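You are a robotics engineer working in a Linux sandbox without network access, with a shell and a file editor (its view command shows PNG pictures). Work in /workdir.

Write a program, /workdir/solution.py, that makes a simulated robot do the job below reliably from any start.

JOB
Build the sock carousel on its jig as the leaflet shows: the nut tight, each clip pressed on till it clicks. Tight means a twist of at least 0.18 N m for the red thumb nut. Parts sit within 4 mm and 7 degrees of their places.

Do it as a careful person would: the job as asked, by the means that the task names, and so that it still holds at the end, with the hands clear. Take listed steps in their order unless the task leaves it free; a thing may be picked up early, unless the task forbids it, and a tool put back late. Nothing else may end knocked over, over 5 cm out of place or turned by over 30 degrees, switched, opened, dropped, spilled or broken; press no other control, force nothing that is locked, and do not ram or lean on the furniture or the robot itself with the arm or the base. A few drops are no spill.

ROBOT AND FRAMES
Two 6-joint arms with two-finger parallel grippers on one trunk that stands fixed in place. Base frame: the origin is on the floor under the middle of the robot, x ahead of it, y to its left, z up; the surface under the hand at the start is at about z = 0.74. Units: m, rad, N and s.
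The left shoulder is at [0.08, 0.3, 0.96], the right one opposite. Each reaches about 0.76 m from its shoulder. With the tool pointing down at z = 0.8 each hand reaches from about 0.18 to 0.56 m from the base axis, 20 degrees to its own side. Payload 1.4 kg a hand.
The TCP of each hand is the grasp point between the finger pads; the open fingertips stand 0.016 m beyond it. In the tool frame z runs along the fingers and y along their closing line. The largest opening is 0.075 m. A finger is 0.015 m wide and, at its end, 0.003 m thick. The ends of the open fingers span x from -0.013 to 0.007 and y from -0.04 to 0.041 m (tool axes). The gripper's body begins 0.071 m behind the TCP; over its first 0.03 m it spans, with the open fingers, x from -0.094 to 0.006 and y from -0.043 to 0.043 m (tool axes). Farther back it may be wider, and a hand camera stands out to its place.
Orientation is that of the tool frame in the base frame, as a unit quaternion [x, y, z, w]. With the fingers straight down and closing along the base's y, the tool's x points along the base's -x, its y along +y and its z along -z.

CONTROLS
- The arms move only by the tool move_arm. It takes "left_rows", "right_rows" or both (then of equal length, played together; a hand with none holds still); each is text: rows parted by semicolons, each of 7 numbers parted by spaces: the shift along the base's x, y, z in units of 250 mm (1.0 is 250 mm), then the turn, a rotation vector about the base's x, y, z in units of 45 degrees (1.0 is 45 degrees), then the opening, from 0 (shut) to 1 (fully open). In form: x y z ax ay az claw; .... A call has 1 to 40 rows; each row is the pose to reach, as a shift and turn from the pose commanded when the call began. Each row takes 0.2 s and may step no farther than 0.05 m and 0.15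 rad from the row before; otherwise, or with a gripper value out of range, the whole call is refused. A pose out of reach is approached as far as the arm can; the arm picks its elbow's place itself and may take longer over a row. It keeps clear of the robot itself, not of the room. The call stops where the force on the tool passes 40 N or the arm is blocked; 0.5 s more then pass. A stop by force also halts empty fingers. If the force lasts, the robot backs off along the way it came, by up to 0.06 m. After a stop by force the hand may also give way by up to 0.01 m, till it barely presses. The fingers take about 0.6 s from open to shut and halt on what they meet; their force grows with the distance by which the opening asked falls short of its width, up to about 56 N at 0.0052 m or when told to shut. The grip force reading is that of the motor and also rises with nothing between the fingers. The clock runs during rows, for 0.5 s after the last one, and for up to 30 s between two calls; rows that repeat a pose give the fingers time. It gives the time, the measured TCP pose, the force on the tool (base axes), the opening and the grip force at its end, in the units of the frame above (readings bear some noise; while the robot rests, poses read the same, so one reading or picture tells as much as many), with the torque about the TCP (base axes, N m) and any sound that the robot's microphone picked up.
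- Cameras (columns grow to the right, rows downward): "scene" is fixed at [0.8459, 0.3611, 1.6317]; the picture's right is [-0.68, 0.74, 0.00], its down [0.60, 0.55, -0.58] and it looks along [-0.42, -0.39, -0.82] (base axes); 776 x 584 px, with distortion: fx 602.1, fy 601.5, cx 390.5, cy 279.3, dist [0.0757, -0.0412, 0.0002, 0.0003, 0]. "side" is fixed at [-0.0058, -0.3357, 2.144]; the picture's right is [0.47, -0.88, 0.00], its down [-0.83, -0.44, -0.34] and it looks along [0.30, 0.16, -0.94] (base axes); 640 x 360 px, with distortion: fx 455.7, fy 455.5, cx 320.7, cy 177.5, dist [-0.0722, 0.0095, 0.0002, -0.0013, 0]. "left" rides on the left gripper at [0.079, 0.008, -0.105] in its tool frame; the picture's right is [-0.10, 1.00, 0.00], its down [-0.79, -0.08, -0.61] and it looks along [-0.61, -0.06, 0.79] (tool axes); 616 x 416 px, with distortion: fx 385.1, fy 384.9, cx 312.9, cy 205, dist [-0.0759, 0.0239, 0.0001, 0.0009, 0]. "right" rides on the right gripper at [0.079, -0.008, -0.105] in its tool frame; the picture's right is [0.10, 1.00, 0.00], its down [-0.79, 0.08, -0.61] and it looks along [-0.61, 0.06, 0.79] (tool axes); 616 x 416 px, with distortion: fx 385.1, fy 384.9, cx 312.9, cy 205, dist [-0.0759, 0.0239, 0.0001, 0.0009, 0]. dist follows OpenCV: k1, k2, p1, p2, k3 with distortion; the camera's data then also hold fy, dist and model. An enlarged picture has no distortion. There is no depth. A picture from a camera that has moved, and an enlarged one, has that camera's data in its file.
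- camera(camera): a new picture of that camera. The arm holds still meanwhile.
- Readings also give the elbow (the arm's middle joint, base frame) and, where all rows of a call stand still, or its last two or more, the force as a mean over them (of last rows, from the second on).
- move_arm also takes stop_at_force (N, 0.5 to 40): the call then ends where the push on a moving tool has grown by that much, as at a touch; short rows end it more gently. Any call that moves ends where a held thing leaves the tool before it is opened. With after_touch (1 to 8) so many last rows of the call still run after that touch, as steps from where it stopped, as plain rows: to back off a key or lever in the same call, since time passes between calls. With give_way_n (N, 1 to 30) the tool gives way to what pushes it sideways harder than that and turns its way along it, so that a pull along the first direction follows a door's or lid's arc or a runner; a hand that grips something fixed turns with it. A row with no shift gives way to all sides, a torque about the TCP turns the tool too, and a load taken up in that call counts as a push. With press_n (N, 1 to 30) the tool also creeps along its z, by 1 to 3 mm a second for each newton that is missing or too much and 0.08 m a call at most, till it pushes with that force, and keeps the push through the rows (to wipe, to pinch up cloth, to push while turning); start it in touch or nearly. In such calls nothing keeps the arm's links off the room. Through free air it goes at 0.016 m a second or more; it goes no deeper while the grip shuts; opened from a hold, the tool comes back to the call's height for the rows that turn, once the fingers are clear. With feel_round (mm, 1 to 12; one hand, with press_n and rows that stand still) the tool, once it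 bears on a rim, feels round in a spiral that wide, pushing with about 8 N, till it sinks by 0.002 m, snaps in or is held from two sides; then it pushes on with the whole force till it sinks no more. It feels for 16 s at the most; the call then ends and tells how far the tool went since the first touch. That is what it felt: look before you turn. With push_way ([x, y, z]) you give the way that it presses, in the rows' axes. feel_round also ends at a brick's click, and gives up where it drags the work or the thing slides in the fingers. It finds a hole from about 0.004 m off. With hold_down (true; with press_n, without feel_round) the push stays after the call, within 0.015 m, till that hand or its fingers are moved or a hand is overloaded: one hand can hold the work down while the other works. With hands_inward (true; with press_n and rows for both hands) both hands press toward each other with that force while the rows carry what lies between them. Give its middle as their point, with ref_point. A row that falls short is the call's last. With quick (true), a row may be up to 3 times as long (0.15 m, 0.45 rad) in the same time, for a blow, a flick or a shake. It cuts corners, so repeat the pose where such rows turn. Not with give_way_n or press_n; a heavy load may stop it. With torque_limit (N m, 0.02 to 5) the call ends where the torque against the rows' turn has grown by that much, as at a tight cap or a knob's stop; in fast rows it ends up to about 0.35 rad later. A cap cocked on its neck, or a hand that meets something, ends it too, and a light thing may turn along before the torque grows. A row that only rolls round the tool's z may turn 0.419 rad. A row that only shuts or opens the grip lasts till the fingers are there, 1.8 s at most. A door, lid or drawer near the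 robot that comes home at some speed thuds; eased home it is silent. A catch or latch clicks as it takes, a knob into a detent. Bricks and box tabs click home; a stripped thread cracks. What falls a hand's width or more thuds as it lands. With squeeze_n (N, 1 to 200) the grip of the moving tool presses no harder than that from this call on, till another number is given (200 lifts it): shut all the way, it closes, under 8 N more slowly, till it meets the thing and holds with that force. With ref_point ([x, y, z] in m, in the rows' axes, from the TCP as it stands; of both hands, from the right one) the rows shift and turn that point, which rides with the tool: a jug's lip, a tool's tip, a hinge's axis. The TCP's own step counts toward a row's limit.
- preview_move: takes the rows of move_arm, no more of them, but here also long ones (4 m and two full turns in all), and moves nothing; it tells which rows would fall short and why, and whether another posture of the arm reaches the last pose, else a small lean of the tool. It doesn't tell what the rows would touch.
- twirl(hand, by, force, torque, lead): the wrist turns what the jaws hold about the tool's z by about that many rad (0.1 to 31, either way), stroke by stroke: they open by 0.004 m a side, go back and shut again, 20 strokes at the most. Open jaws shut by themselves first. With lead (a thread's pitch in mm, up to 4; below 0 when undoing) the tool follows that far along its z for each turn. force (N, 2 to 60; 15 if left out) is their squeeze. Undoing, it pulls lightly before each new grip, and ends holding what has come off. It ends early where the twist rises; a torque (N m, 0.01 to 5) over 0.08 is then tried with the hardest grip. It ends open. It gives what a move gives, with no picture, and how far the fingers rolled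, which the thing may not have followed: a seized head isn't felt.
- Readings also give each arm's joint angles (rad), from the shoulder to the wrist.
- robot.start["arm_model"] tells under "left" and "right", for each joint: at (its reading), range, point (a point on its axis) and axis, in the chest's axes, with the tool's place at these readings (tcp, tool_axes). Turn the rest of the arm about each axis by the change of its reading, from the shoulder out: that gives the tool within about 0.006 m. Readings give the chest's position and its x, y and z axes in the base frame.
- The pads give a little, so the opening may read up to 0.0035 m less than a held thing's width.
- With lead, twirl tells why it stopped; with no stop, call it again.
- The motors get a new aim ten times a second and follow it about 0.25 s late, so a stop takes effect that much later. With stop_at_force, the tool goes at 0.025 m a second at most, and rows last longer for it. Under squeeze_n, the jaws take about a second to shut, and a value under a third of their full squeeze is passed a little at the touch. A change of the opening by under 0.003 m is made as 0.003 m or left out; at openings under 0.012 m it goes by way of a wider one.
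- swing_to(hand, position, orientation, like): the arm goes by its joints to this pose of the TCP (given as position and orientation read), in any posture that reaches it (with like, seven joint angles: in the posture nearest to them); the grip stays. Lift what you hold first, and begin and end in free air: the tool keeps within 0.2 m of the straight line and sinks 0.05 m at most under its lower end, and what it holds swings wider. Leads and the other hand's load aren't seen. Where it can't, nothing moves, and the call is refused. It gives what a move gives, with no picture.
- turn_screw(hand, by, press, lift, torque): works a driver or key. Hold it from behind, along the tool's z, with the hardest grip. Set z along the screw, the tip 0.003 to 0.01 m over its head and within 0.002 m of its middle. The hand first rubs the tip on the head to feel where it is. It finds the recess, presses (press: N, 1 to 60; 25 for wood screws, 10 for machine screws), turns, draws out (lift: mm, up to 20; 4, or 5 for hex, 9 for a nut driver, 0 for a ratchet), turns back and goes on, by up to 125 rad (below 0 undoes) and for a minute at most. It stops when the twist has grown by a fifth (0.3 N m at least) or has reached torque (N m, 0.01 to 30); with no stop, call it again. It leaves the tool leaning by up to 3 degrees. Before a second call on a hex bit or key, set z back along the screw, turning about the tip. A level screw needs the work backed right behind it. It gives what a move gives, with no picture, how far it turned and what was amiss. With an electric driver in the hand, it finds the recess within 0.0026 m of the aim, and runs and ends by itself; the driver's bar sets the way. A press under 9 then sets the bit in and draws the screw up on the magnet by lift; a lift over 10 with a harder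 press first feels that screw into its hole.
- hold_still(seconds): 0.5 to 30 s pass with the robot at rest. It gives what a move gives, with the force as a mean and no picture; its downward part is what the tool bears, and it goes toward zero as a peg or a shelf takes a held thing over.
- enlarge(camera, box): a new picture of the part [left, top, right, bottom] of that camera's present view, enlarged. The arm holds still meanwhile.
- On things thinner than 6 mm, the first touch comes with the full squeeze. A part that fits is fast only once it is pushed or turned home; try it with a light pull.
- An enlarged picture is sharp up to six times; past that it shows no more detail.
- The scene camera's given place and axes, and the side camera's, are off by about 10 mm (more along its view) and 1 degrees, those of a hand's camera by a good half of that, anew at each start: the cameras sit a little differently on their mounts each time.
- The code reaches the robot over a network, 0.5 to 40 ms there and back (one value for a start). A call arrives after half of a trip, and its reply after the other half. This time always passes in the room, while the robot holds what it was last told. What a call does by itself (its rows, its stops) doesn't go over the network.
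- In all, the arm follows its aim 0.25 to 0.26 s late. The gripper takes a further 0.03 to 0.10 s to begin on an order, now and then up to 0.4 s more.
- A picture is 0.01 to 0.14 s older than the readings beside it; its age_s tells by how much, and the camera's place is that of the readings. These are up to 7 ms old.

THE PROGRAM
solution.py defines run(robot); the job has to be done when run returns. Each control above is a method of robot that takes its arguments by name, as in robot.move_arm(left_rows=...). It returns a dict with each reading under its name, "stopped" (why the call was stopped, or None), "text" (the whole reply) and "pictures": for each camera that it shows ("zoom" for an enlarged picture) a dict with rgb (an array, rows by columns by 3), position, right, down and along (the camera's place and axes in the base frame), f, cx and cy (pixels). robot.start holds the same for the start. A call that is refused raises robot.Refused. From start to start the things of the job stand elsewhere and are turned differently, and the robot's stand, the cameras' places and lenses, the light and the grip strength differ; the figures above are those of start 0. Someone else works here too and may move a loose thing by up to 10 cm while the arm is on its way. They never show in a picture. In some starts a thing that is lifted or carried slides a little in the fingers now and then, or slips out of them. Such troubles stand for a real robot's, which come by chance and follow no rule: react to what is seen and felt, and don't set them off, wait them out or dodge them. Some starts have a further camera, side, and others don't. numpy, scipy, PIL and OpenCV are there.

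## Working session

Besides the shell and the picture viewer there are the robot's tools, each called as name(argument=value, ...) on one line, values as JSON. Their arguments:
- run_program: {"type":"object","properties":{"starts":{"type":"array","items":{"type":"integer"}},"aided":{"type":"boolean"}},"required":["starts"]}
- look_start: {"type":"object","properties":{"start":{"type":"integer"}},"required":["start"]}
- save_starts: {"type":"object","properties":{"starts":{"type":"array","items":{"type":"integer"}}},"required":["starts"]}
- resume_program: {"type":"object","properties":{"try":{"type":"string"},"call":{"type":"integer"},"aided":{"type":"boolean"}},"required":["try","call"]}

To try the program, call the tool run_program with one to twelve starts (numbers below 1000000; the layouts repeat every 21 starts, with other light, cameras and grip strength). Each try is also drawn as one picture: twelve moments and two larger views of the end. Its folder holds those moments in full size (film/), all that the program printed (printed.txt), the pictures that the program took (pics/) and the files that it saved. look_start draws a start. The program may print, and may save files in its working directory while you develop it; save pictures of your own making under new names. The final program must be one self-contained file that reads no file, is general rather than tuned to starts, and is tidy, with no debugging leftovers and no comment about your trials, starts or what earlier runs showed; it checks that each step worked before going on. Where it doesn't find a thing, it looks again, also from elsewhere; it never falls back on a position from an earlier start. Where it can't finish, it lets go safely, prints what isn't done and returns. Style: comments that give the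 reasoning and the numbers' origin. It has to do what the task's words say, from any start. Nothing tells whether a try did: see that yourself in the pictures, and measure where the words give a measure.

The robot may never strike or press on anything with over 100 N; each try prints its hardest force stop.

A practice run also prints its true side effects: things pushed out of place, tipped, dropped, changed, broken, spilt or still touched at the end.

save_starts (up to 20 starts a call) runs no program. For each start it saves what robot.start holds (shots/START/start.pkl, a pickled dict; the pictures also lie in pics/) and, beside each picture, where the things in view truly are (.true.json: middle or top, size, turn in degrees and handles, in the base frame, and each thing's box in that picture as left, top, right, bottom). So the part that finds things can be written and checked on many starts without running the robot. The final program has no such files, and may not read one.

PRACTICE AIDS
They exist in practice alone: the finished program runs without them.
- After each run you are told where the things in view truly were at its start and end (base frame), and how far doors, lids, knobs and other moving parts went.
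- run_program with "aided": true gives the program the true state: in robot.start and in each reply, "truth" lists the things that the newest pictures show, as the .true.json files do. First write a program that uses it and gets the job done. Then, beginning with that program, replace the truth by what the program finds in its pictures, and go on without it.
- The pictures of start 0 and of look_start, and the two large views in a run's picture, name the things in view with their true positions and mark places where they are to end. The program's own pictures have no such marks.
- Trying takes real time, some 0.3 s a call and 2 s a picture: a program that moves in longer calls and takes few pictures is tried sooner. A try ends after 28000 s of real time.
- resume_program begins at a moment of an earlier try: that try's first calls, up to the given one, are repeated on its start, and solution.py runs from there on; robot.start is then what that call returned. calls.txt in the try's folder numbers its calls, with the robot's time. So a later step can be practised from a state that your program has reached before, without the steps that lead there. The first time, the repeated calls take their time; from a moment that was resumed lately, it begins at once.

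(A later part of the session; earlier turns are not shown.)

```bash
cd /workdir && cat src/90_build.py
```

```text
# ---------------------------------------------------------------- building the carousel

class Builder(Handler):

    def vacant(self, kind, places):
        return [place for place in places if all(norm(part.place[:3, 3] - place[:3, 3]) > 8 * MM for part in self.fitted(kind))]

    def plan_aside(self, part, goals):
        """A plan to lay a part on the open table, from where it can be taken to one of the goals."""
        grasps = (False, True) if self.fumbles < 2 else (False,)
        return cheapest((self.plan_via(part, self.table_stops(part), goals, rough) for rough in grasps), 2.0)

    def plan_for(self, part, goals):
        return self.plan(part, part.place, goals) or self.plan_aside(part, goals)

    def make_room(self, kind):
        """A plan to move a loose neighbour away from a part that can't be got at."""
        pairs = [(min(solid.distance(other.middle) for solid in part.solids()), other)
                 for part in self.loose(kind) for other in self.parts if other is not part and not other.fitted]
        near = [other for distance, other in sorted(pairs, key=lambda pair: pair[0]) if distance < 50 * MM]
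        return cheapest((self.plan_aside(other, self.table_stops(other)[::5]) for other in near), np.inf)

    def fetch(self, kind, choose):
        """Takes a part in hand by the plan that choose() makes, laying it down on the way where
        the plan says so. Returns the plan that ends at its goal."""
        for attempt in range(10):
            self.find(kind)
            plan = choose() or self.make_room(kind)
            if plan is None:
                self.shove(self.random.choice(self.loose(kind)))
                continue
            self.trace("plan", None, plan.part.kind.name, plan.final, plan.cost, plan.hand.name, np.array([plan.grasp.lean, plan.grasp.swivel, plan.grasp.tilt]) / DEG, plan.grasp.tool[:3, 3] / MM, plan.opening, plan.part.middle / MM, plan.goal[:3, 3] / MM)
            # Where looks from close by keep ending in doubt, the light is bad from there.
            if self.take(plan, from_above=attempt > 5):
                self.attempt = plan.hand, plan.goal @ plan.grasp.tool
                if plan.final:
                    return plan
                self.set_down(plan)
        raise Trouble(f"no {kind.name} could be fetched")

    def bring_out(self, part):
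        """Gets a part from a narrow place onto the open table, or at least nearer to it."""
        plan = self.fumbles < 2 and self.plan_aside(part, self.table_stops(part)[::5])
        if not plan:
            self.shove(part)
        elif self.take(plan):
            self.set_down(plan)

    def prepare(self):
        """Finds all the parts, and brings out those that are hard to get at. That is done first, since the
        empty jig leaves most room and the loose arms can serve as sticks."""
        self.survey()
        easy, searches = [], 0
        for _ in range(12):
            # On the open table a part has hundreds of grasps; with under ten, one more obstacle may leave none.
            easy += [part for part in self.parts if part not in easy and len(self.rough_grasps(part, self.parts, 10)) >= 10]
            hard = [part for part in self.parts if part not in easy]
            short = [kind for kind in KINDS if len(self.loose(kind)) < kind.count]
            self.trace("prepare", None, [(part.kind.name, (part.middle / MM).round().tolist()) for part in hard], [kind.name for kind in short])
            if short and searches < 3:
                # What the first tour has missed most likely lies half under the jig's rim.
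                self.last_seen, searches = self.jig[:3, 3], searches + 1
                self.venture(functools.partial(self.search, short[0], np.inf, short[0].count))
            elif hard:
                self.venture(functools.partial(self.bring_out, self.random.choice(hard)))
            else:
                break
        self.prepared = True

    def finish(self, plan, lag):
        self.let_go(plan, lag)
        plan.part.fitted, self.checked = True, False

    def look_down(self, points):
        """A picture from above that shows the points on the jig, with its place made good on the rim."""
        view = self.close_up(points, apply(self.jig, np.vstack([circle(r, 15, n=10) for r in (60, 130)])))
        # Once the nut is tight, it and the disc also show where the hub is.
        view.pose = pose(-self.follow_hub(view, apply(self.hub, 25 * MM * Z), 10 * MM * self.tight)[1]) @ view.pose
        return view

    def views_of(self, parts):
        """Each of the fitted parts with a picture that shows it; one picture may serve for several."""
        view = None
        for part in parts:
            points = apply(part.place, part.kind.shape.corners)
            if view is None or not self.in_sight(view, points).all():
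                view = self.look_down(points)
            yield part, view

    # ------------------------------------------------------------ the arms and the disc

    def slots(self):
        """The arms' places. Tightening the nut will turn the hub under them to the end of its play,
        so they are laid at that angle from the start."""
        axes = self.hub if self.tight else self.jig @ turn(Z, HUB_STOP)
        return [pose(apply(self.hub @ turn(Z, k * SLOT_TURN), PIN_RADIUS * MM * X), (axes @ turn(Z, k * SLOT_TURN))[:3, :3]) for k in range(5)]

    def choose_arm(self):
        """The wrist can't turn every arm to every slot, so all are matched before one is taken."""
        # An arm goes on head first: the push on the pin tips it in the fingers, and its tail would land on the rim.
        slots = [slot @ turn(Y, -2.5 * DEG) for slot in self.vacant(ARM, self.slots())]
        plans = [[self.plan(arm, arm.place, [slot]) for slot in slots] for arm in self.loose(ARM)]
        costs = np.array([[plan.cost if plan else 9.0 for plan in row] for row in plans])
        # One that has come to lie on the jig is in the way of the rest.
        costs -= 10 * np.array([[self.on_jig(arm.middle)] for arm in self.loose(ARM)])
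        i, j = min(zip(*linear_sum_assignment(costs)), key=lambda pair: costs[pair])
        return plans[i][j] or cheapest((self.plan_for(arm, slots) for arm in self.loose(ARM)), np.inf)

    def swung(self, view, arm):
        """An arm's slot, and its place turned about the pin so as to fit a picture best."""
        slot = min(self.slots(), key=lambda slot: norm(slot[:3, 3] - arm.place[:3, 3]))
        target = view, ARM.shape, lambda x: inv(view.pose) @ slot @ shift(*x[:2]) @ turn(Z, x[2]), self.blockers(view, [arm])
        swing = search_edges([target], grid_of([0], np.arange(-3, 4) * MM, np.arange(-16, 16.1, 0.8) * DEG), 1.5 * MM)
        x, _, _ = fit_edges([target], [0.7 * MM, 1.5 * MM, 10 * DEG], view.reaches(arm.middle, (2, 1.5)), 3.0, swing)
        return slot, slot @ shift(*x[:2]) @ turn(Z, x[2])

    def check_arms(self, arms):
        """Measures where arms sit. One that isn't on its pin, in its slot, counts as loose again."""
        for arm, view in self.views_of(arms):
            slot, guess = self.swung(view, arm)
            arm.place, score = self.fit_part(view, ARM, guess, [3 * MM, 3 * MM, 0.1 * MM, 0.05 * DEG, 0.05 * DEG, 4 * DEG],
                                             view.reaches(arm.middle, (2.5, 2, 1.5)), [arm], True)
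            off, (_, colour) = gap(slot, arm.place), self.colour_share(view, ARM, arm.place)
            self.trace("arm", view, [(ARM.shape, arm.place)], score, float(colour), untwist(inv(slot) @ arm.place)[[0, 1, 5]] / [MM, MM, DEG])
            # The hub has about 2 mm of play in the jig, and the hole 0.7 mm on its pin.
            if norm(off[:3]) > 4.5 * MM or abs(off[5]) > 6 * DEG or colour < 0.5 and score < 0.3:
                arm.fitted, arm.sharp = False, 0.0
                self.observe(view)

    def fit_arm(self):
        plan = self.fetch(ARM, self.choose_arm)
        self.finish(plan, self.seat(plan, PIN_TOP * MM, PIN_TOP * MM))
        self.check_arms(self.fitted(ARM) if len(self.fitted(ARM)) == ARM.count else [plan.part])
        if not plan.part.fitted:
            raise Trouble("an arm doesn't sit right")

    def on_stud(self, height):
        return [self.hub @ turn(Z, a * DEG) @ shift(z=height * MM) for a in range(0, 360, 15)]

    def fit_disc(self):
        plan = self.fetch(DISC, lambda: self.plan_for(self.loose(DISC)[0], self.on_stud(HEAD_TOP)))
        entry = (STUD_TOP - HEAD_TOP) * MM
        self.finish(plan, self.seat(plan, entry, entry))

    # ------------------------------------------------------------ the nut

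    def roll(self, hand, nut, grasp, start, end, sink=0.0, **options):
        """Turns the hand about the nut's axis between two angles, going down by sink."""
        shares = np.linspace(0, 1, int(abs(end - start) / 0.13) + 2)
        return hand.trace_path([nut @ shift(z=-s * sink) @ turn(Z, start + s * (end - start)) @ grasp for s in shares], **options)

    def caught(self, hand, lag):
        """Whether the thread has caught the nut, which it does at the first touch if that is within
        about 1.5 mm. The hub then follows a small lift, and so stands still in the hand's picture.
        Also returns the lift that was commanded."""
        ring = apply(self.fitted(DISC)[0].place, np.vstack([circle(r, 4, n=90) for r in np.arange(23, 33, 0.5)]))
        box = hand.frame(ring, 3 * MM)
        before, start, raised = hand.look(box), hand.tool, np.zeros(6)
        seen, ray = apply(inv(before.pose), ring), unit(ring.mean(axis=0) - before.pose[:3, 3])
        shown = before.inside(before.pixels(seen), 20)
        for shape, place, _ in self.blockers(before, self.fitted(ARM) + self.fitted(DISC)):
            shown &= ~shape.hides(inv(place)[:3, 3], apply(inv(place), seen), 3 * MM)
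        # Going away from the camera's side as well adds to what the picture shows of the lift.
        step = np.r_[unit(ray * [1, 1, 0]) * 0.7 * MM, 0, 0, 0] + lift(2 * MM)
        for k in range(6):
            moved = gap(start, hand.tool)[:3]
            if moved[2] > 2.5 * MM and norm(np.cross(moved, ray)) > 1.2 * MM:
                break
            hand.slide(step + lift(lag * (k == 0)), 5 * MM)
            raised += step + lift(lag * (k == 0))
        after, tones = hand.look(box), sample(before.tones, before.pixels(seen[shown])[:, None])
        follows, stays = (np.abs(sample(after.tones, view.project(ring[shown])[:, None]) - tones).mean() for view in (before, after))
        self.trace("lift0", before, [])
        self.trace("lift", after, [], gap(start, hand.tool)[:3] / MM, shown.sum(), float(follows), float(stays), hand.force)
        return follows < stays, raised

    def start_nut(self, plan):
        """Sets the nut on the stud, at one spot after another, till its thread catches."""
        hand = plan.hand
        # From this height the camera, 28 degrees off the fingers, sees the stud's top under the nut.
        height = 17 * MM / np.tan(28 * DEG - plan.grasp.lean) - 6 * MM
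        self.go(hand, shift(z=height + 9 * MM) @ plan.goal @ inv(hand.grip))
        for _ in range(3):
            goal, doubt = self.aim(plan, 0.0, height)
            levels, misses = [], []
            for _ in range(4):
                spot, level = likeliest(doubt, levels, misses, 1.1 * MM)
                hand.settle(pose((*spot, level + 5 * MM)) @ goal @ inv(hand.grip), 0.8 * MM, 0.01, 3)
                lag = self.touch_down(hand, shift(z=level) @ goal, 5 * MM)
                landed = gap(goal, hand.tool @ hand.grip)
                self.trace("touch", None, spot / MM, landed / ([MM] * 3 + [DEG] * 3), lag / MM, hand.force)
                caught, raised = self.caught(hand, lag)
                if caught:
                    return hand.slide(-raised, 5 * MM)
                levels.append(landed[2])
                misses.append(landed[:2])
            hand.slide(lift(10 * MM))
        raise Trouble("the nut doesn't go on")

    def fit_nut(self):
        """Gets the nut's thread started."""
        plan = self.fetch(NUT, lambda: self.plan_for(self.loose(NUT)[0], self.on_stud(STUD_TOP)))
        hand = plan.hand
        self.start_nut(plan)
        self.roll(hand, hand.tool @ hand.grip, inv(hand.grip), 0, -FIRST_STROKE, torque_limit=0.3)
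        self.trace("first", None, gap(plan.goal, hand.tool @ hand.grip) / ([MM] * 3 + [DEG] * 3), hand.force, hand.torque * 100)
        self.finish(plan, 5 * MM)
        self.turned = FIRST_STROKE

    def choose_stroke(self, nut):
        """The hand, the grasp and the angle with which the nut is turned most easily. Leaning the
        fingers lengthens the stroke where the jig is near the end of an arm's reach."""
        step, options = 5 * DEG, []
        for hand, lean in ((hand, lean * DEG) for hand in self.hands.values() for lean in range(-24, 25, 12)):
            # The nut's wheel lies in the middle of the pads, 2.5 mm behind the usual point.
            grasp = pose(11 * MM * Z, rot(Y * lean) @ DOWN) @ pose(2.5 * MM * X - PAD)
            tools = np.array([nut @ turn(Z, -k * step) @ grasp for k in range(72)])
            efforts, entries = self.effort(hand, tools), self.effort(hand, backed(tools, HOVER))
            for count in range(10, 41, 6):
                worst = np.max([np.roll(efforts, -k) for k in range(count + 1)], axis=0) + 0.3 * entries
                first = worst.argmin()
                options.append((worst[first] + 0.25 * (40 / count - 1) + 2 * lean ** 2, hand, np.roll(tools, -first, axis=0)[:count + 1]))
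        for cost, hand, tools in sorted(options, key=lambda option: option[0]):
            self.trace("stroke?", None, cost, hand.name, (len(tools) - 1) * 5, tools[0][:3, 2])
            if np.isfinite(cost) and self.room_for(hand, tools[::3], hand_balls(hand.name, 42 * MM), self.obstacles(self.fitted(NUT))) > 0:
                return hand, inv(nut) @ tools[0], (len(tools) - 1) * step
        raise Trouble("the nut can't be turned from anywhere")

    def turn_nut(self, hand, nut, grasp, stroke, idle):
        """One stroke. Returns the angle reached, and whether the nut is tight: the torque reading holds
        the joints' friction, which the free strokes show (idle); beyond that it gets 0.28 N m, half as
        much again as is asked."""
        # The hand bears down a little, so as not to lift the hub.
        stopped = self.roll(hand, nut, grasp, 0, -stroke, 2.5 * MM, torque_limit=0.2)["stopped"]
        angle = gap(nut @ turn(Z, -stroke / 2) @ grasp, hand.tool)[5] - stroke / 2
        self.trace("stroke", None, round(self.turned / 2 / np.pi, 1), round(angle / DEG), gap(nut @ turn(Z, angle) @ grasp, hand.tool) / ([MM] * 3 + [DEG] * 3), hand.force, hand.torque * 100, round(hand.width / MM, 1))
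        idle += [] if stopped else [hand.torque[2]]
        twists = []
        # Once the nut is seated, the twist grows by about 0.03 N m with each of these steps.
        while stopped and angle > -stroke - 10 * DEG and hand.width > 22 * MM and (len(twists) < 4 or max(twists[-3:]) > 0.1):
            self.roll(hand, nut, grasp, angle, angle - 3.5 * DEG, 0.2 * MM, rest=2)
            angle -= 3.5 * DEG
            twists.append(hand.torque[2] - np.median(idle))
            self.trace("twist", None, round(angle / DEG), hand.torque * 100, round(twists[-1], 2), hand.force, round(hand.width / MM, 1))
            if np.sum(np.array(twists) > 0.28) == 2:
                return angle, True
        return angle, False

    def tighten_nut(self):
        """Turns the nut down, stroke by stroke: about six turns, over 7.5 mm."""
        (nut,), seated = self.fitted(NUT), HEAD_TOP * MM + DISC.high[2]

        def sunk(place):
            return pose((*place[:2, 3], JIG_TOP + seated + 7.5 * MM * max(1 - self.turned / (13 * np.pi), 0)), place[:3, :3])

        nut.place = sunk(nut.place)
        hand, grasp, stroke = self.choose_stroke(nut.place)
        self.attempt = hand, nut.place @ grasp
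        self.reopen(hand, 42 * MM)
        self.go(hand, backed(nut.place @ grasp, HOVER))
        view = hand.zoom(apply(nut.place, NUT.shape.corners), 30 * MM)
        _, error, _ = self.follow_hub(view, nut.middle)
        if self.colour_share(view, NUT, pose(error) @ nut.place)[1] < 0.2:
            self.parts.remove(nut)
            self.last_seen = nut.middle
            raise Trouble("the nut has come off")
        angle, idle, tight = 0.0, [0.06], False
        while not tight and self.turned < 20 * np.pi:
            here = pose(error) @ sunk(nut.place)
            if angle:
                self.roll(hand, here, grasp, angle, 0)
            hand.settle(here @ grasp, 1 * MM, 0.015, 3)
            hand.open(0)
            # Its knurled wheel measures 25 to 27 mm.
            gripped = 22 * MM < hand.width < 30 * MM
            angle, tight = self.turn_nut(hand, here, grasp, stroke, idle) if gripped else (0.0, False)
            self.turned -= angle
            hand.open(42 * MM)
            if not gripped:
                break
        hand.slide(hand.step_to(backed(hand.tool, HOVER)), 0.015)
        if not tight or self.turned < 9 * np.pi:
            raise Trouble("the nut doesn't run down to the disc")
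        nut.place, self.hub, self.tight = sunk(nut.place), pose(self.hub[:3, 3], self.jig[:3, :3]) @ turn(Z, HUB_STOP), True

    # ------------------------------------------------------------ the clips

    def pegs(self, kind):
        """The places of the clips of one kind, on the arms as these sit."""
        along = INNER_PEG if kind is YELLOW else OUTER_PEG
        return [arm.place @ shift(along * MM, 0, ARM_TOP * MM) for arm in self.fitted(ARM)]

    def plan_clip(self, clip, goals):
        """A lying clip is first stood up on the jig's rim, so that it can be pressed on from above.
        One that lies too awkwardly for that is first moved on the table."""
        if clip.kind.stands(clip.place):
            return self.plan(clip, clip.place, goals) or self.plan_via(clip, self.rim_stops(clip), goals)
        plan = self.plan_via(clip, self.rim_stops(clip), goals)
        return plan if plan and plan.cost < 2 else cheapest([plan, self.plan_aside(clip, self.rim_stops(clip))], 0)

    def choose_clip(self, kind):
        """Clips near the jig go first, since each one that is fitted leaves less room there."""
        goals = [peg @ turn(Z, a) for peg in self.vacant(kind, self.pegs(kind)) for a in (0, np.pi)]
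        clips = sorted(self.loose(kind), key=lambda clip: (not kind.stands(clip.place), clip is not self.last_laid, norm(clip.middle - self.jig[:3, 3])))
        return cheapest((self.plan_clip(clip, goals) for clip in clips), 4.0)

    def over_peg(self, plan):
        """Whether the clip has sunk onto its peg, rather than beside it, where a push would turn the arm."""
        hand, top = plan.hand, plan.goal[:3, 3]
        motion, error, seen = self.follow_hub(hand.zoom(np.array([top, apply(hand.tool, PAD)]), 35 * MM), top)
        plan.goal = self.ridden(motion, plan.goal)
        off = gap(pose(error) @ plan.goal, hand.tool @ hand.grip)
        self.trace("over", None, seen, off / ([MM] * 3 + [DEG] * 3))
        # Beside the peg the socket is 9 mm off or more; on it, it stops 2.5 mm above the arm.
        return off[2] > -3.5 * MM and (norm(off[:2]) < 6 * MM or not seen)

    def press(self, plan):
        """Pushes the held clip down till it clicks, square to its arm, and eases off again. That takes
        about 15 N; from about 30 N on the clip would slide in the fingers."""
        hand = plan.hand
        start, idle = pose((hand.tool @ hand.grip)[:3, 3], plan.goal[:3, :3]), hand.force[2]
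        # How far the command lies from where it would hold the clip at the start in free air.
        total = gap(start, hand.tool @ hand.grip)
        with contextlib.suppress(Trouble):
            # Stretched out, the arm gives up to 5 mm for each newton.
            while "snap" not in hand.heard and hand.force[2] - idle < 25 and total[2] > -120 * MM:
                # It also leans and drifts under the push; that is made up for step by step.
                step = gap(hand.tool @ hand.grip, start) * [0.6, 0.6, 0, 0.6, 0.6, 0.6] + lift(-6 * MM)
                total += step
                stopped = hand.slide(step, rest=1)["stopped"]
                self.trace("push", None, gap(start, hand.tool @ hand.grip) / ([MM] * 3 + [DEG] * 3), hand.force, round(hand.width / MM, 1), hand.heard)
                if stopped:
                    return
        hand.slide(lift(gap(start, hand.tool @ hand.grip)[2]) - total, 0.015)

    def fit_clip(self, kind):
        plan = self.fetch(kind, lambda: self.choose_clip(kind))
        plan.hand.heard = ""
        for _ in range(3):
            # The peg shows under the socket from 18 mm up. The clip meets it 9.5 mm above its place,
            # and slides on freely by about 6.3 mm.
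            lag = self.seat(plan, 9.5 * MM, 6.3 * MM, 18 * MM)
            if self.over_peg(plan):
                self.press(plan)
            if "snap" in plan.hand.heard:
                return self.finish(plan, lag)
            plan.hand.slide(lift(lag + 25 * MM), 0.01)
        raise Trouble(f"the {kind.name} doesn't click")

    # ------------------------------------------------------------ checking the work

    def move_arm_to(self, arm, place):
        """Notes an arm's new place, and so that of its clips."""
        for clip in self.fitted(YELLOW) + self.fitted(BLUE):
            if arm.solids()[0].distance(clip.place[:3, 3]) < 3 * MM:
                clip.place = place @ inv(arm.place) @ clip.place
        arm.place = place

    def askew(self):
        """Measures by what angle each clamped arm is out of line. The disc hides the hub, so the arms' median stands for it."""
        for arm, view in self.views_of(self.fitted(ARM)):
            slot, place = self.swung(view, arm)
            self.trace("arm", view, [(ARM.shape, place)], untwist(inv(slot) @ place)[[0, 1, 5]] / [MM, MM, DEG])
            self.move_arm_to(arm, place)
        angles = np.array([wrap(gap(self.hub, arm.place)[5], SLOT_TURN) for arm in self.fitted(ARM)])
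        self.hub = self.hub @ turn(Z, np.median(angles))
        return angles - np.median(angles)

    def straighten(self, arm, way, overrun):
        """Pushes an arm round its pin (way is 1 for anticlockwise, or -1) till it is in line with the hub,
        which first gives way to the end of its play. overrun is the angle that is allowed for all else that gives."""
        across = way * arm.place[:3, 1]
        slot = min((self.jig @ turn(Z, k * SLOT_TURN - way * HUB_STOP) @ shift(PIN_RADIUS * MM) for k in range(5)),
                   key=lambda slot: norm(slot[:3, 3] - arm.place[:3, 3]))
        # The longest lever is between the two clips, 0.4 of the way from the arm's middle to its end.
        hand = self.begin_push(self.plan_shove(arm, hand, np.array([[*across, 3 * MM, 0]]), (12 * MM, 20 * MM), (-0.3, 0.4, 0.5))
                               for hand in self.hands.values()).hand
        start, idle, total, lag = hand.tool, hand.force, np.zeros(6), 0.0
        # Sideways, the hand stays 3 mm behind its command for each newton.
        while lag < 60 * MM and (idle - hand.force) @ across < 18:
            tips = apply(inv(slot @ turn(Z, way * overrun)) @ hand.tool, hand.balls()[:, :3])
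            tips = tips[tips[:, 2] < ARM_TOP * MM]
            # Fingertips that ride up would slip over the bar.
            left = -ARM.high[1] - (way * tips[:, 1]).max() if (tips[:, 2] < 7.5 * MM).any() else 0.0
            self.trace("swing", None, left / MM, lag / MM, tips.min(axis=0, initial=1) / MM, hand.force)
            if left < 0.5 * MM:
                break
            step = 0.7 * gap(hand.tool, start)
            step[:3] += across * (np.clip(left, 2 * MM, 7 * MM) - step[:3] @ across)
            hand.slide(step, 4 * MM)
            total += step
            lag = (total - gap(start, hand.tool))[:3] @ across
        self.move_arm_to(arm, slot)
        hand.slide(gap(start, hand.tool) - total - np.r_[across * 8 * MM, 0, 0, 0], 0.01)
        hand.settle(backed(hand.tool, HOVER), 5 * MM, 0.015, 2)

    def shows(self, view, clip):
        """Whether a picture shows a clip on its peg: by its colour or, in deep shadow, by its edges."""
        place, score = self.fit_part(view, clip.kind, clip.place, [2 * MM, 2 * MM, 0.5 * MM, 1 * DEG, 1 * DEG, 4 * DEG],
                                     view.reaches(clip.middle, (2.5, 2, 1.5)), [clip])
        _, colour = self.colour_share(view, clip.kind, place)
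        self.trace("clip", view, [(clip.kind.shape, place)], score, float(colour))
        return colour > 0.35 or score > 0.35

    def check_work(self):
        """Looks the carousel over: puts right any arm that a push has turned, and notes any clip that has come off."""
        overruns = {}
        for pushes_left in range(5, -1, -1):
            angles = self.askew()
            k = np.abs(angles).argmax()
            self.trace("askew", None, angles / DEG, gap(self.jig, self.hub)[[0, 1, 5]] / [MM, MM, DEG])
            if abs(angles[k]) < 3 * DEG or not pushes_left:
                break
            # Hub and hand give by about 3 degrees' worth. Where a push has fallen short, the next one goes that much farther.
            push = k, -np.sign(angles[k])
            overruns[push] = overruns[push] + 0.8 * abs(angles[k]) if push in overruns else 3 * DEG
            with contextlib.suppress(Trouble):
                self.straighten(self.fitted(ARM)[k], push[1], overruns[push])
        missing = self.fitted(YELLOW) + self.fitted(BLUE)
        for _ in range(2):
            missing = [clip for clip, view in self.views_of(missing) if not self.shows(view, clip)]
        for clip in missing:
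            self.parts.remove(clip)
            self.last_seen = clip.middle
        self.checked = True
        if missing:
            raise Trouble("a clip has come off its peg")

    # ------------------------------------------------------------ the whole job

    def steps_left(self):
        """What remains of the leaflet's steps, in their order: each one's words and its method."""
        methods = [self.fit_arm, self.fit_disc, self.fit_nut] + [functools.partial(self.fit_clip, kind) for kind in CLIPS]
        steps = [] if self.prepared else [("find the parts", self.prepare)]
        for kind, method in zip(KINDS, methods):
            if missing := kind.count - len(self.fitted(kind)):
                steps.append((f"fit {missing} x {kind.name}", method))
            if kind is NUT and not self.tight:
                steps.append(("tighten the nut", self.tighten_nut))
        # The work is checked once the nut is tight, and after each set of clips.
        if self.tight and not self.checked and all(len(self.fitted(kind)) in (0, kind.count) for kind in CLIPS):
            steps.insert(0, ("check the arms and clips", self.check_work))
        return steps

    def venture(self, action):
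        """Runs an action with empty hands. Returns what went wrong, or None; the pose with which it did is then shunned."""
        try:
            self.attempt = None
            self.recover()
            action()
            return None
        except (Trouble, ValueError, self.robot.Refused) as trouble:
            self.trace("TROUBLE", None, str(trouble), trouble)
            self.shunned += [self.attempt] if self.attempt else []
            return trouble

    def build(self):
        """Takes the steps one by one, and gives up after ten failures in a row."""
        troubles = 0
        while steps := self.steps_left():
            self.trace("step", None, steps[0][0])
            trouble = self.venture(steps[0][1])
            troubles = troubles + 1 if trouble else 0
            if troubles == 10:
                raise trouble

    def leave(self):
        """Lets go of whatever is held, and takes the hands clear."""
        for action in [self.recover] + [functools.partial(self.travel, hand, self.PARKED) for hand in self.hands.values()]:
            with contextlib.suppress(Trouble, ValueError, self.robot.Refused):
                action()


def run(robot):
    builder = Builder(robot)
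    try:
        builder.build()
    except (Trouble, Lacking, ValueError, robot.Refused) as reason:
        print("Stopped:", reason)
    builder.leave()
    for words, _ in builder.steps_left():
        print("Not done:", words)
    if not builder.steps_left():
        print("The carousel is built.")
```

```bash
cd /workdir && cat src/70_cell.py src/55_room.py
```

```text
# ---------------------------------------------------------------- the work place

def aimed(z, x_hint):
    """Axes with this z, and x as near to the hint as can be."""
    z = unit(np.asarray(z, float))
    x = unit(x_hint - (x_hint @ z) * z)
    return np.array([x, np.cross(z, x), z]).T


def drawn_in(q, share):
    """A posture on the way to one with the hand high and near the shoulder."""
    return q + share * (np.r_[q[0], 0.1, 1.5, 1.3, q[4:]] - q)


def raised(hand, q, height, way=Z):
    high = inverse(hand.name, pose(height * way) @ forward(hand.name, q))
    return high if np.isfinite(strain(high)) else drawn_in(q, height / 0.3)


class Part:
    def __init__(self, kind, place):
        self.kind, self.place = kind, place
        # sharp is the scale of the best picture of it so far, and score how well its edges fitted there.
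        self.fitted, self.sharp, self.score = False, 0.0, 0.0

    @property
    def middle(self):
        return apply(self.place, self.kind.middle)

    def solids(self):
        return [s.at(self.place) for s in self.kind.solids]


class Cell:
    """The robot, and what it knows of the things on the table."""

    # Drawn in and turned outward, a hand is clear of the table and of the other arm's work.
    PARKED = np.array([-0.6, -0.25, 1.75, 1.3, np.pi / 2, 0])

    def __init__(self, robot):
        self.robot, self.calibration = robot, Calibration()
        self.hands = {name: Hand(robot, name, self.calibration) for name in SIDE}
        self.leaflet = self.board = self.table = self.hub = self.last_laid = None
        self.parts, self.last_seen = [], np.array([0.4, 0, TABLE])
        self.jig_known = self.prepared = self.tight = self.checked = False
        self.turned = 0.0
        # The hand and the pose with which a part is being taken or fitted, and those with which that went wrong.
        self.attempt, self.shunned, self.fumbles = None, [], 0
        self.random = np.random.default_rng(0)

    @property
    def jig(self):
        return self.calibration.jig

    def other(self, hand):
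        return self.hands["left" if hand.name == "right" else "right"]

    def obstacles(self, without=()):
        solids = [TABLE_SOLID] + TRUNK_SOLIDS
        for place, pieces in ((self.jig if self.jig_known else None, JIG_SOLIDS), (self.leaflet, LEAFLET_SOLIDS), (self.board, BOARD_SOLIDS),
                              (self.table, WALL_SOLIDS)):
            solids += [s.at(place) for s in pieces if place is not None]
        held = [hand.held for hand in self.hands.values()]
        return solids + [s for part in self.parts if part not in held and part not in without for s in part.solids()]

    def room_at(self, hand, postures, balls, solids):
        """The clearance of an arm in each posture."""
        tools = np.array([self.calibration.tool(hand.name, q) for q in postures])
        postures, balls = np.array(postures), carried(tools, balls)
        return np.minimum(clearance(np.concatenate([balls, arm_balls(hand.name, postures)], axis=1), solids),
                          own_room(hand.name, postures, balls) + 10 * MM)

    def route(self, hand, goal, margin):
        """Postures to pass on the way to goal, or None. An end may have less room than the
        margin; the way then has to gain room as it leaves that end."""
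        balls, solids = hand.balls(), self.obstacles() + self.other(hand).solids()
        ends = np.minimum(self.room_at(hand, [hand.q, goal], balls, solids), margin) - 1.5 * MM

        def free(a, b):
            path = np.linspace(a, b, int(np.abs(b - a).max() / 0.04) + 3)
            need = np.minimum(ends[0] + 0.05 * np.abs(path - hand.q).max(axis=1), ends[1] + 0.05 * np.abs(path - goal).max(axis=1))
            return np.all(self.room_at(hand, path, balls, solids) >= np.minimum(need, margin))

        def arches(a, b):
            yield [b]
            for lifted, amounts in ((functools.partial(raised, hand), (0.04, 0.09, 0.15)), (drawn_in, (0.5, 1))):
                for amount in amounts:
                    first, last = lifted(a, amount), lifted(b, amount)
                    yield from ([lifted((a + b) / 2, amount), b], [first, b], [last, b], [first, last, b])
            for _ in range(10):
                between = self.random.uniform(np.minimum(a, b), np.maximum(a, b))
                yield [raised(hand, a, 0.06), drawn_in(between, self.random.random()), raised(hand, b, 0.06), b]

        def doorway(q):
            """The roomiest of some postures that can be had straight from one in a narrow place."""
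            near = [q] + [raised(hand, q, self.random.uniform(0.03, 0.09), unit(self.random.normal(size=3) + Z)) for _ in range(30)]
            return next((near[k] for k in np.argsort(-self.room_at(hand, near, balls, solids)) if free(q, near[k])), q)

        def ways():
            yield from arches(hand.q, goal)
            for _ in range(2):
                first, last = doorway(hand.q), doorway(goal)
                yield from ([first] + way + [goal] for way in arches(first, last))

        return next((way for way in ways() if all(free(a, b) for a, b in zip([hand.q] + way, way))), None)

    def travel(self, hand, goal, margin=15 * MM):
        """Takes a hand to a posture through free air; the other one makes room first."""
        other = self.other(hand)
        if goal is not self.PARKED and np.abs(other.q - self.PARKED).max() > 0.2:
            self.travel(other, self.PARKED)
        way = self.route(hand, goal, margin) or self.route(hand, goal, margin / 2) or self.route(hand, goal, 2 * MM)
        if way is None:
            raise Trouble(f"no free way for the {hand.name} arm")
        hand.sweep(way)

    def reopen(self, hand, opening):
        """Sets an empty hand's opening, after drawing back from whatever stands between or beside its fingers."""
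        if abs(opening - hand.opening) > 0.5 * MM:
            swept = np.vstack([hand.balls(width) for width in np.linspace(hand.width, opening, 4)])
            near = [hand.q] + [raised(hand, hand.q, height, way) for height in (0.02, 0.04, 0.07) for way in (-hand.tool[:3, 2], Z)]
            rooms = self.room_at(hand, near, swept, self.obstacles())
            if first := np.argmax(rooms >= min(rooms.max(), 10 * MM)):
                self.travel(hand, near[first])
            hand.open(opening)

    def fixed_views(self):
        views = []
        for name in self.robot.start["pictures"]:
            if name not in SIDE:
                view = View(self.robot.camera(camera=name)["pictures"][name], name)
                view.pose = self.calibration.camera(view)
                views.append(view)
        return views

    # ------------------------------------------------------------ finding the jig, and calibrating on it

    def blockers(self, view, without=()):
        """What may stand between a camera and a thing, in the camera's frame."""
        back = inv(view.pose)
        things = [(part.kind.shape, back @ part.place, 1.5 * MM) for part in self.parts
                  if part not in without and view.inside(view.project(part.middle), -150)
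                  and all(part is not hand.held for hand in self.hands.values())]
        if view.camera in SIDE:
            hand, own = self.hands[view.camera], inv(self.calibration.mount(view.camera))
            things.append((hand_shape(view.opening), own, 1.2 * MM))
            if hand.held is not None and hand.held not in without:
                things.append((hand.held.kind.shape, own @ hand.grip, 2 * MM))
        return things

    def sight_fingers(self, view):
        """The fingers in a hand's own picture tell where its camera sits."""
        shape = Shape(fingers(view.opening, 4))
        shape.sharp[:] = False
        seen = inv(self.calibration.mount(view.camera))
        offset, _ = Edges(view, shape, seen, spacing=3).best_shift(28)
        seen = nudge(seen, np.r_[offset / view.f * 0.12, 0, 0, 0, 0])
        x, covariance, (score,) = fit_edges([(view, shape, lambda x: nudge(seen, x), ())], [5 * MM] * 3 + [1 * DEG] * 3, (14, 9, 5, 3))
        if score > 0.45:
            self.calibration.add(view, "hand", nudge(seen, x), covariance + np.diag([0.3 * MM] * 3 + [0.3 * DEG] * 3) ** 2)
            view.pose = self.calibration.camera(view)
        return score > 0.45

    def sight_jig(self, view):
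        """Fits the jig to a view, and adds that to the calibration. Tells whether it was seen."""
        seen, unsure = self.calibration.expect(view, "jig")
        blockers = self.blockers(view)
        doubt = np.sqrt(unsure[0, 0] + unsure[1, 1]) / seen[2, 3] * view.f
        hub = HUB if not any(part.fitted for part in self.parts) else None
        if doubt > 6:
            offset, _ = Edges(view, RIM, seen, blockers).best_shift(int(min(3.5 * doubt, 130)))
            moved = np.r_[(view.pixels(seen[:3, 3]) + offset - view.centre) / view.f, 1]
            seen = pose(rotation=rot(np.cross(unit(seen[:3, 3]), unit(moved)))) @ seen
            x, _, _ = fit_edges([(view, RIM, lambda x: nudge(seen, x), blockers)], [0.01, 0.01, 0.02, 0.07, 0.07, 0.07], (24, 16, 10, 5))
            seen = nudge(seen, x)
        if hub and (doubt > 6 or np.trace(unsure[3:, 3:]) > (2 * DEG) ** 2):
            turns = np.arange(-36, 36, 3) * DEG
            scores = [Edges(view, hub, seen @ turn(Z, a), blockers, 2.5).best_shift(3)[1] for a in turns]
            seen = seen @ turn(Z, turns[np.argmax(scores)])
        targets = [(view, shape, lambda x: nudge(seen, x), blockers) for shape in (RIM, hub) if shape]
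        x, covariance, scores = fit_edges(targets, [5 * MM] * 3 + [3 * DEG] * 3, (8, 5, 3))
        if scores[0] < 0.3 or scores[-1] < 0.25:
            return False
        self.calibration.add(view, "jig", nudge(seen, x), covariance)
        view.pose = self.calibration.camera(view)
        return True

    def viewpoints(self, hand, point, distances, count):
        """Random postures from which a hand's camera has a point just above its fingertips."""
        tools = []
        for _ in range(count):
            lean = rot(np.r_[self.random.uniform(-0.8, 0.8, 2), 0])
            axes = lean @ rot(Z * self.random.uniform(-np.pi, np.pi)) @ DOWN
            camera = pose(rotation=axes) @ self.calibration.mount(hand.name)
            ray = unit(np.array([self.random.uniform(-0.2, 0.2), self.random.uniform(-0.3, -0.2), 1]))
            tools.append(pose(point - apply(camera, ray * self.random.uniform(*distances)), axes))
        postures = self.calibration.rough_joints(hand.name, np.array(tools))
        return postures[strain(postures) < 0.8]

    def calibrate(self, hand, count=8):
        """Looks at the jig from the postures that teach most about this arm. Returns the views."""
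        solids = self.obstacles()
        postures = self.viewpoints(hand, self.jig[:3, 3], (0.2, 0.42), 1500)[:150]
        room = self.room_at(hand, postures, hand_balls(hand.name, WIDEST), solids)
        views = []
        for q in postures[room > 0.035]:
            view = SimpleNamespace(camera=hand.name, q=q, terms=Calibration.terms(hand.name, q, np.zeros(6)))
            camera = self.calibration.camera(view)
            view.steep, view.distance = -unit(self.jig[:3, 3] - camera[:3, 3])[2], norm(self.jig[:3, 3] - camera[:3, 3])
            if view.steep > 0.55:
                views.append(view)
        seen, own, taken = 0, 0, []

        def worth(view):
            if seen == 0:
                return view.steep - 3 * abs(view.distance - 0.3) - 0.1 * np.abs(view.q - hand.q).max()
            _, rates, noise = self.calibration.predict(view, "jig")
            noise = noise + np.diag([1.5 * MM] * 3 + [0.6 * DEG] * 3) ** 2 * view.distance ** 2
            gain = np.linalg.slogdet(np.eye(6) + np.linalg.solve(noise, rates @ self.calibration.covariance @ rates.T))[1]
            return gain - 0.15 * gain * np.abs(view.q - hand.q).max()

        for _ in range(2 * count):
            if seen == count or not views:
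                break
            goal = views.pop(int(np.argmax([worth(v) for v in views]))).q
            self.reopen(hand, 45 * MM if own else WIDEST)
            self.travel(hand, goal, 30 * MM)
            view = hand.look()
            if own < 2:
                own += self.sight_fingers(view)
            seen += self.sight_jig(view)
            taken.append(view)
        if seen < 3:
            raise Trouble(f"the {hand.name} camera doesn't find the jig")
        return taken

    def locate_jig(self):
        """Finds the jig roughly: in the first pictures, then with the arms out of the way, then
        with the hands' cameras from several places."""
        views = [View(picture, name) for name, picture in self.robot.start["pictures"].items()]
        for hand in self.hands.values():
            self.travel(hand, self.PARKED)
        fixed = self.fixed_views()
        finds = [find_rim(view) for view in views + fixed]
        for name, azimuth in (("left", 0.4), ("right", 0.4), ("left", -0.1), ("right", -0.1), ("left", 0.8), ("right", 0.8)):
            # The board and the floor score up to about 0.4.
            if max(score for _, score in finds) > 0.55:
                break
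            self.travel(self.hands[name], np.array([azimuth, 0, 1.3, 1.3, np.pi / 2, 0]))
            finds.append(find_rim(self.hands[name].look()))
        middle, score = max(finds, key=lambda find: find[1])
        if score < 0.45:
            raise Trouble("the jig isn't to be seen")
        self.calibration.jig_guess, self.jig_known = pose(middle), True
        self.leaflet, _ = find_leaflet(fixed, middle)


# ---------------------------------------------------------------- keeping clear

def hand_balls(hand, opening):
    """Balls (x, y, z, radius) that cover a gripper and its camera, in the tool's frame."""
    return hand_balls_mm(hand, round(opening / MM))


@functools.lru_cache(maxsize=None)
def hand_balls_mm(hand, opening):
    points, opening = [], opening * MM
    for k, piece in enumerate(fingers(opening)):
        # Close together at the fingertips, which work beside thin pegs.
        step = (3, 5, 8, 12, 12)[k % 5] * MM
        for along in np.linspace(0, 1, int((piece[0, 2] - piece[4, 2]) / step) + 2)[:-1]:
            ring = piece[:4] + along * (piece[4:] - piece[:4])
            for front, back in (ring[[0, 2]], ring[[1, 3]]):
                points += list(np.linspace(front, back, int((front[0] - back[0]) / step) + 2))
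    half = opening / 2 / MM + 15
    balls = [(x, y, -62, 12) for x in (-4, -24, -44, -64, -85) for y in (-half, 0, half)]
    balls += [(x, y, -80, 11) for x in (-4, -24, -44, -64, -85) for y in (-37, -18, 0, 18, 37)]
    balls += [(-44, 0, z, 32) for z in (-105, -130)] + [(-85, 0, z, 24) for z in (-105, -125)]
    balls += [(85, 8 * SIDE[hand], -112, 19)] + [(x, 8 * SIDE[hand], -130 + x / 5, 8) for x in range(-10, 70, 13)]
    return np.vstack([np.c_[points, np.zeros(len(points))], np.array(balls) * MM])


def arm_balls(hand, q):
    """Balls that cover an arm from its elbow to its wrist, for a posture or many."""
    out = np.stack([np.cos(q[..., 0]), -SIDE[hand] * np.sin(q[..., 0]), 0 * q[..., 0]], -1)

    def lean(angle):
        return np.sin(angle)[..., None] * out + np.cos(angle)[..., None] * Z

    pitch = q[..., 1:4].sum(axis=-1)
    elbow = arm_base(hand) + 0.02 * out + UPPER_ARM * lean(q[..., 1])
    knuckle = elbow + FOREARM * lean(q[..., 1] + q[..., 2] - FOREARM_KINK)
    wrist = knuckle + WRIST * lean(pitch)
    centres = [elbow + (knuckle - elbow) * k / 5 for k in range(6)] + [wrist, wrist + 0.04 * lean(pitch - np.pi / 2)]
    centres = np.stack(centres, -2)
    return np.concatenate([centres, np.full(centres.shape[:-1] + (1,), 0.04)], -1)


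def carried(tools, balls):
    """Balls of the tool's frame in the room, for a pose or many."""
    centres = balls[..., :3] @ np.swapaxes(tools[..., :3, :3], -1, -2) + tools[..., None, :3, 3]
    return np.concatenate([centres, np.broadcast_to(balls[..., 3:], centres.shape[:-1] + (1,))], -1)


def clearance(balls, solids, enough=0.04):
    """The least distance from each cloud of balls to the solids, up to enough."""
    centres, radii = balls[..., :3], balls[..., 3]
    least = np.full(balls.shape[:-2], enough)
    low, high = (centres - radii[..., None]).min(axis=-2), (centres + radii[..., None]).max(axis=-2)
    for solid in solids:
        reach = np.abs(solid.place[:3, :3]) @ solid.half + enough
        near = np.all((low < solid.place[:3, 3] + reach) & (high > solid.place[:3, 3] - reach), axis=-1)
        if near.any():
            least[near] = np.minimum(least[near], (solid.distance(centres[near]) - radii[near]).min(axis=-1))
    return least


def own_room(hand, q, balls):
    """The distance from balls that a hand carries to its own arm's base and upper arm."""
    shoulder, elbow = arm_base(hand), arm_balls(hand, q)[..., :1, :3]
    centres, radii, upper = balls[..., :3] - shoulder, balls[..., 3], elbow - shoulder
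    along = np.clip((centres * upper).sum(axis=-1, keepdims=True) / (upper * upper).sum(axis=-1, keepdims=True), 0, 1)
    to_base = solid_post(65, -80, 60).distance(centres)
    return (np.minimum(np.linalg.norm(centres - along * upper, axis=-1) - 0.05, to_base) - radii).min(axis=-1)


TABLE_SOLID = solid_box(-2000, 2000, -2000, 2000, 0, TABLE / MM)


def strain(q):
    """How awkward postures are: near 0 for easy ones, and infinite within 3 degrees of a joint's
    end or with the elbow all but straight."""
    low = np.where(np.arange(6) == 2, FOREARM_KINK + 0.15, LOW)
    room = np.nan_to_num(np.minimum(q - low, HIGH - q))
    cost = (np.maximum(1 - room / [0.3, 0.3, 0.6, 0.25, 0.5, 0.3], 0) ** 2).sum(axis=-1)
    return np.where(room.min(axis=-1) > 0.05, cost, np.inf)
```

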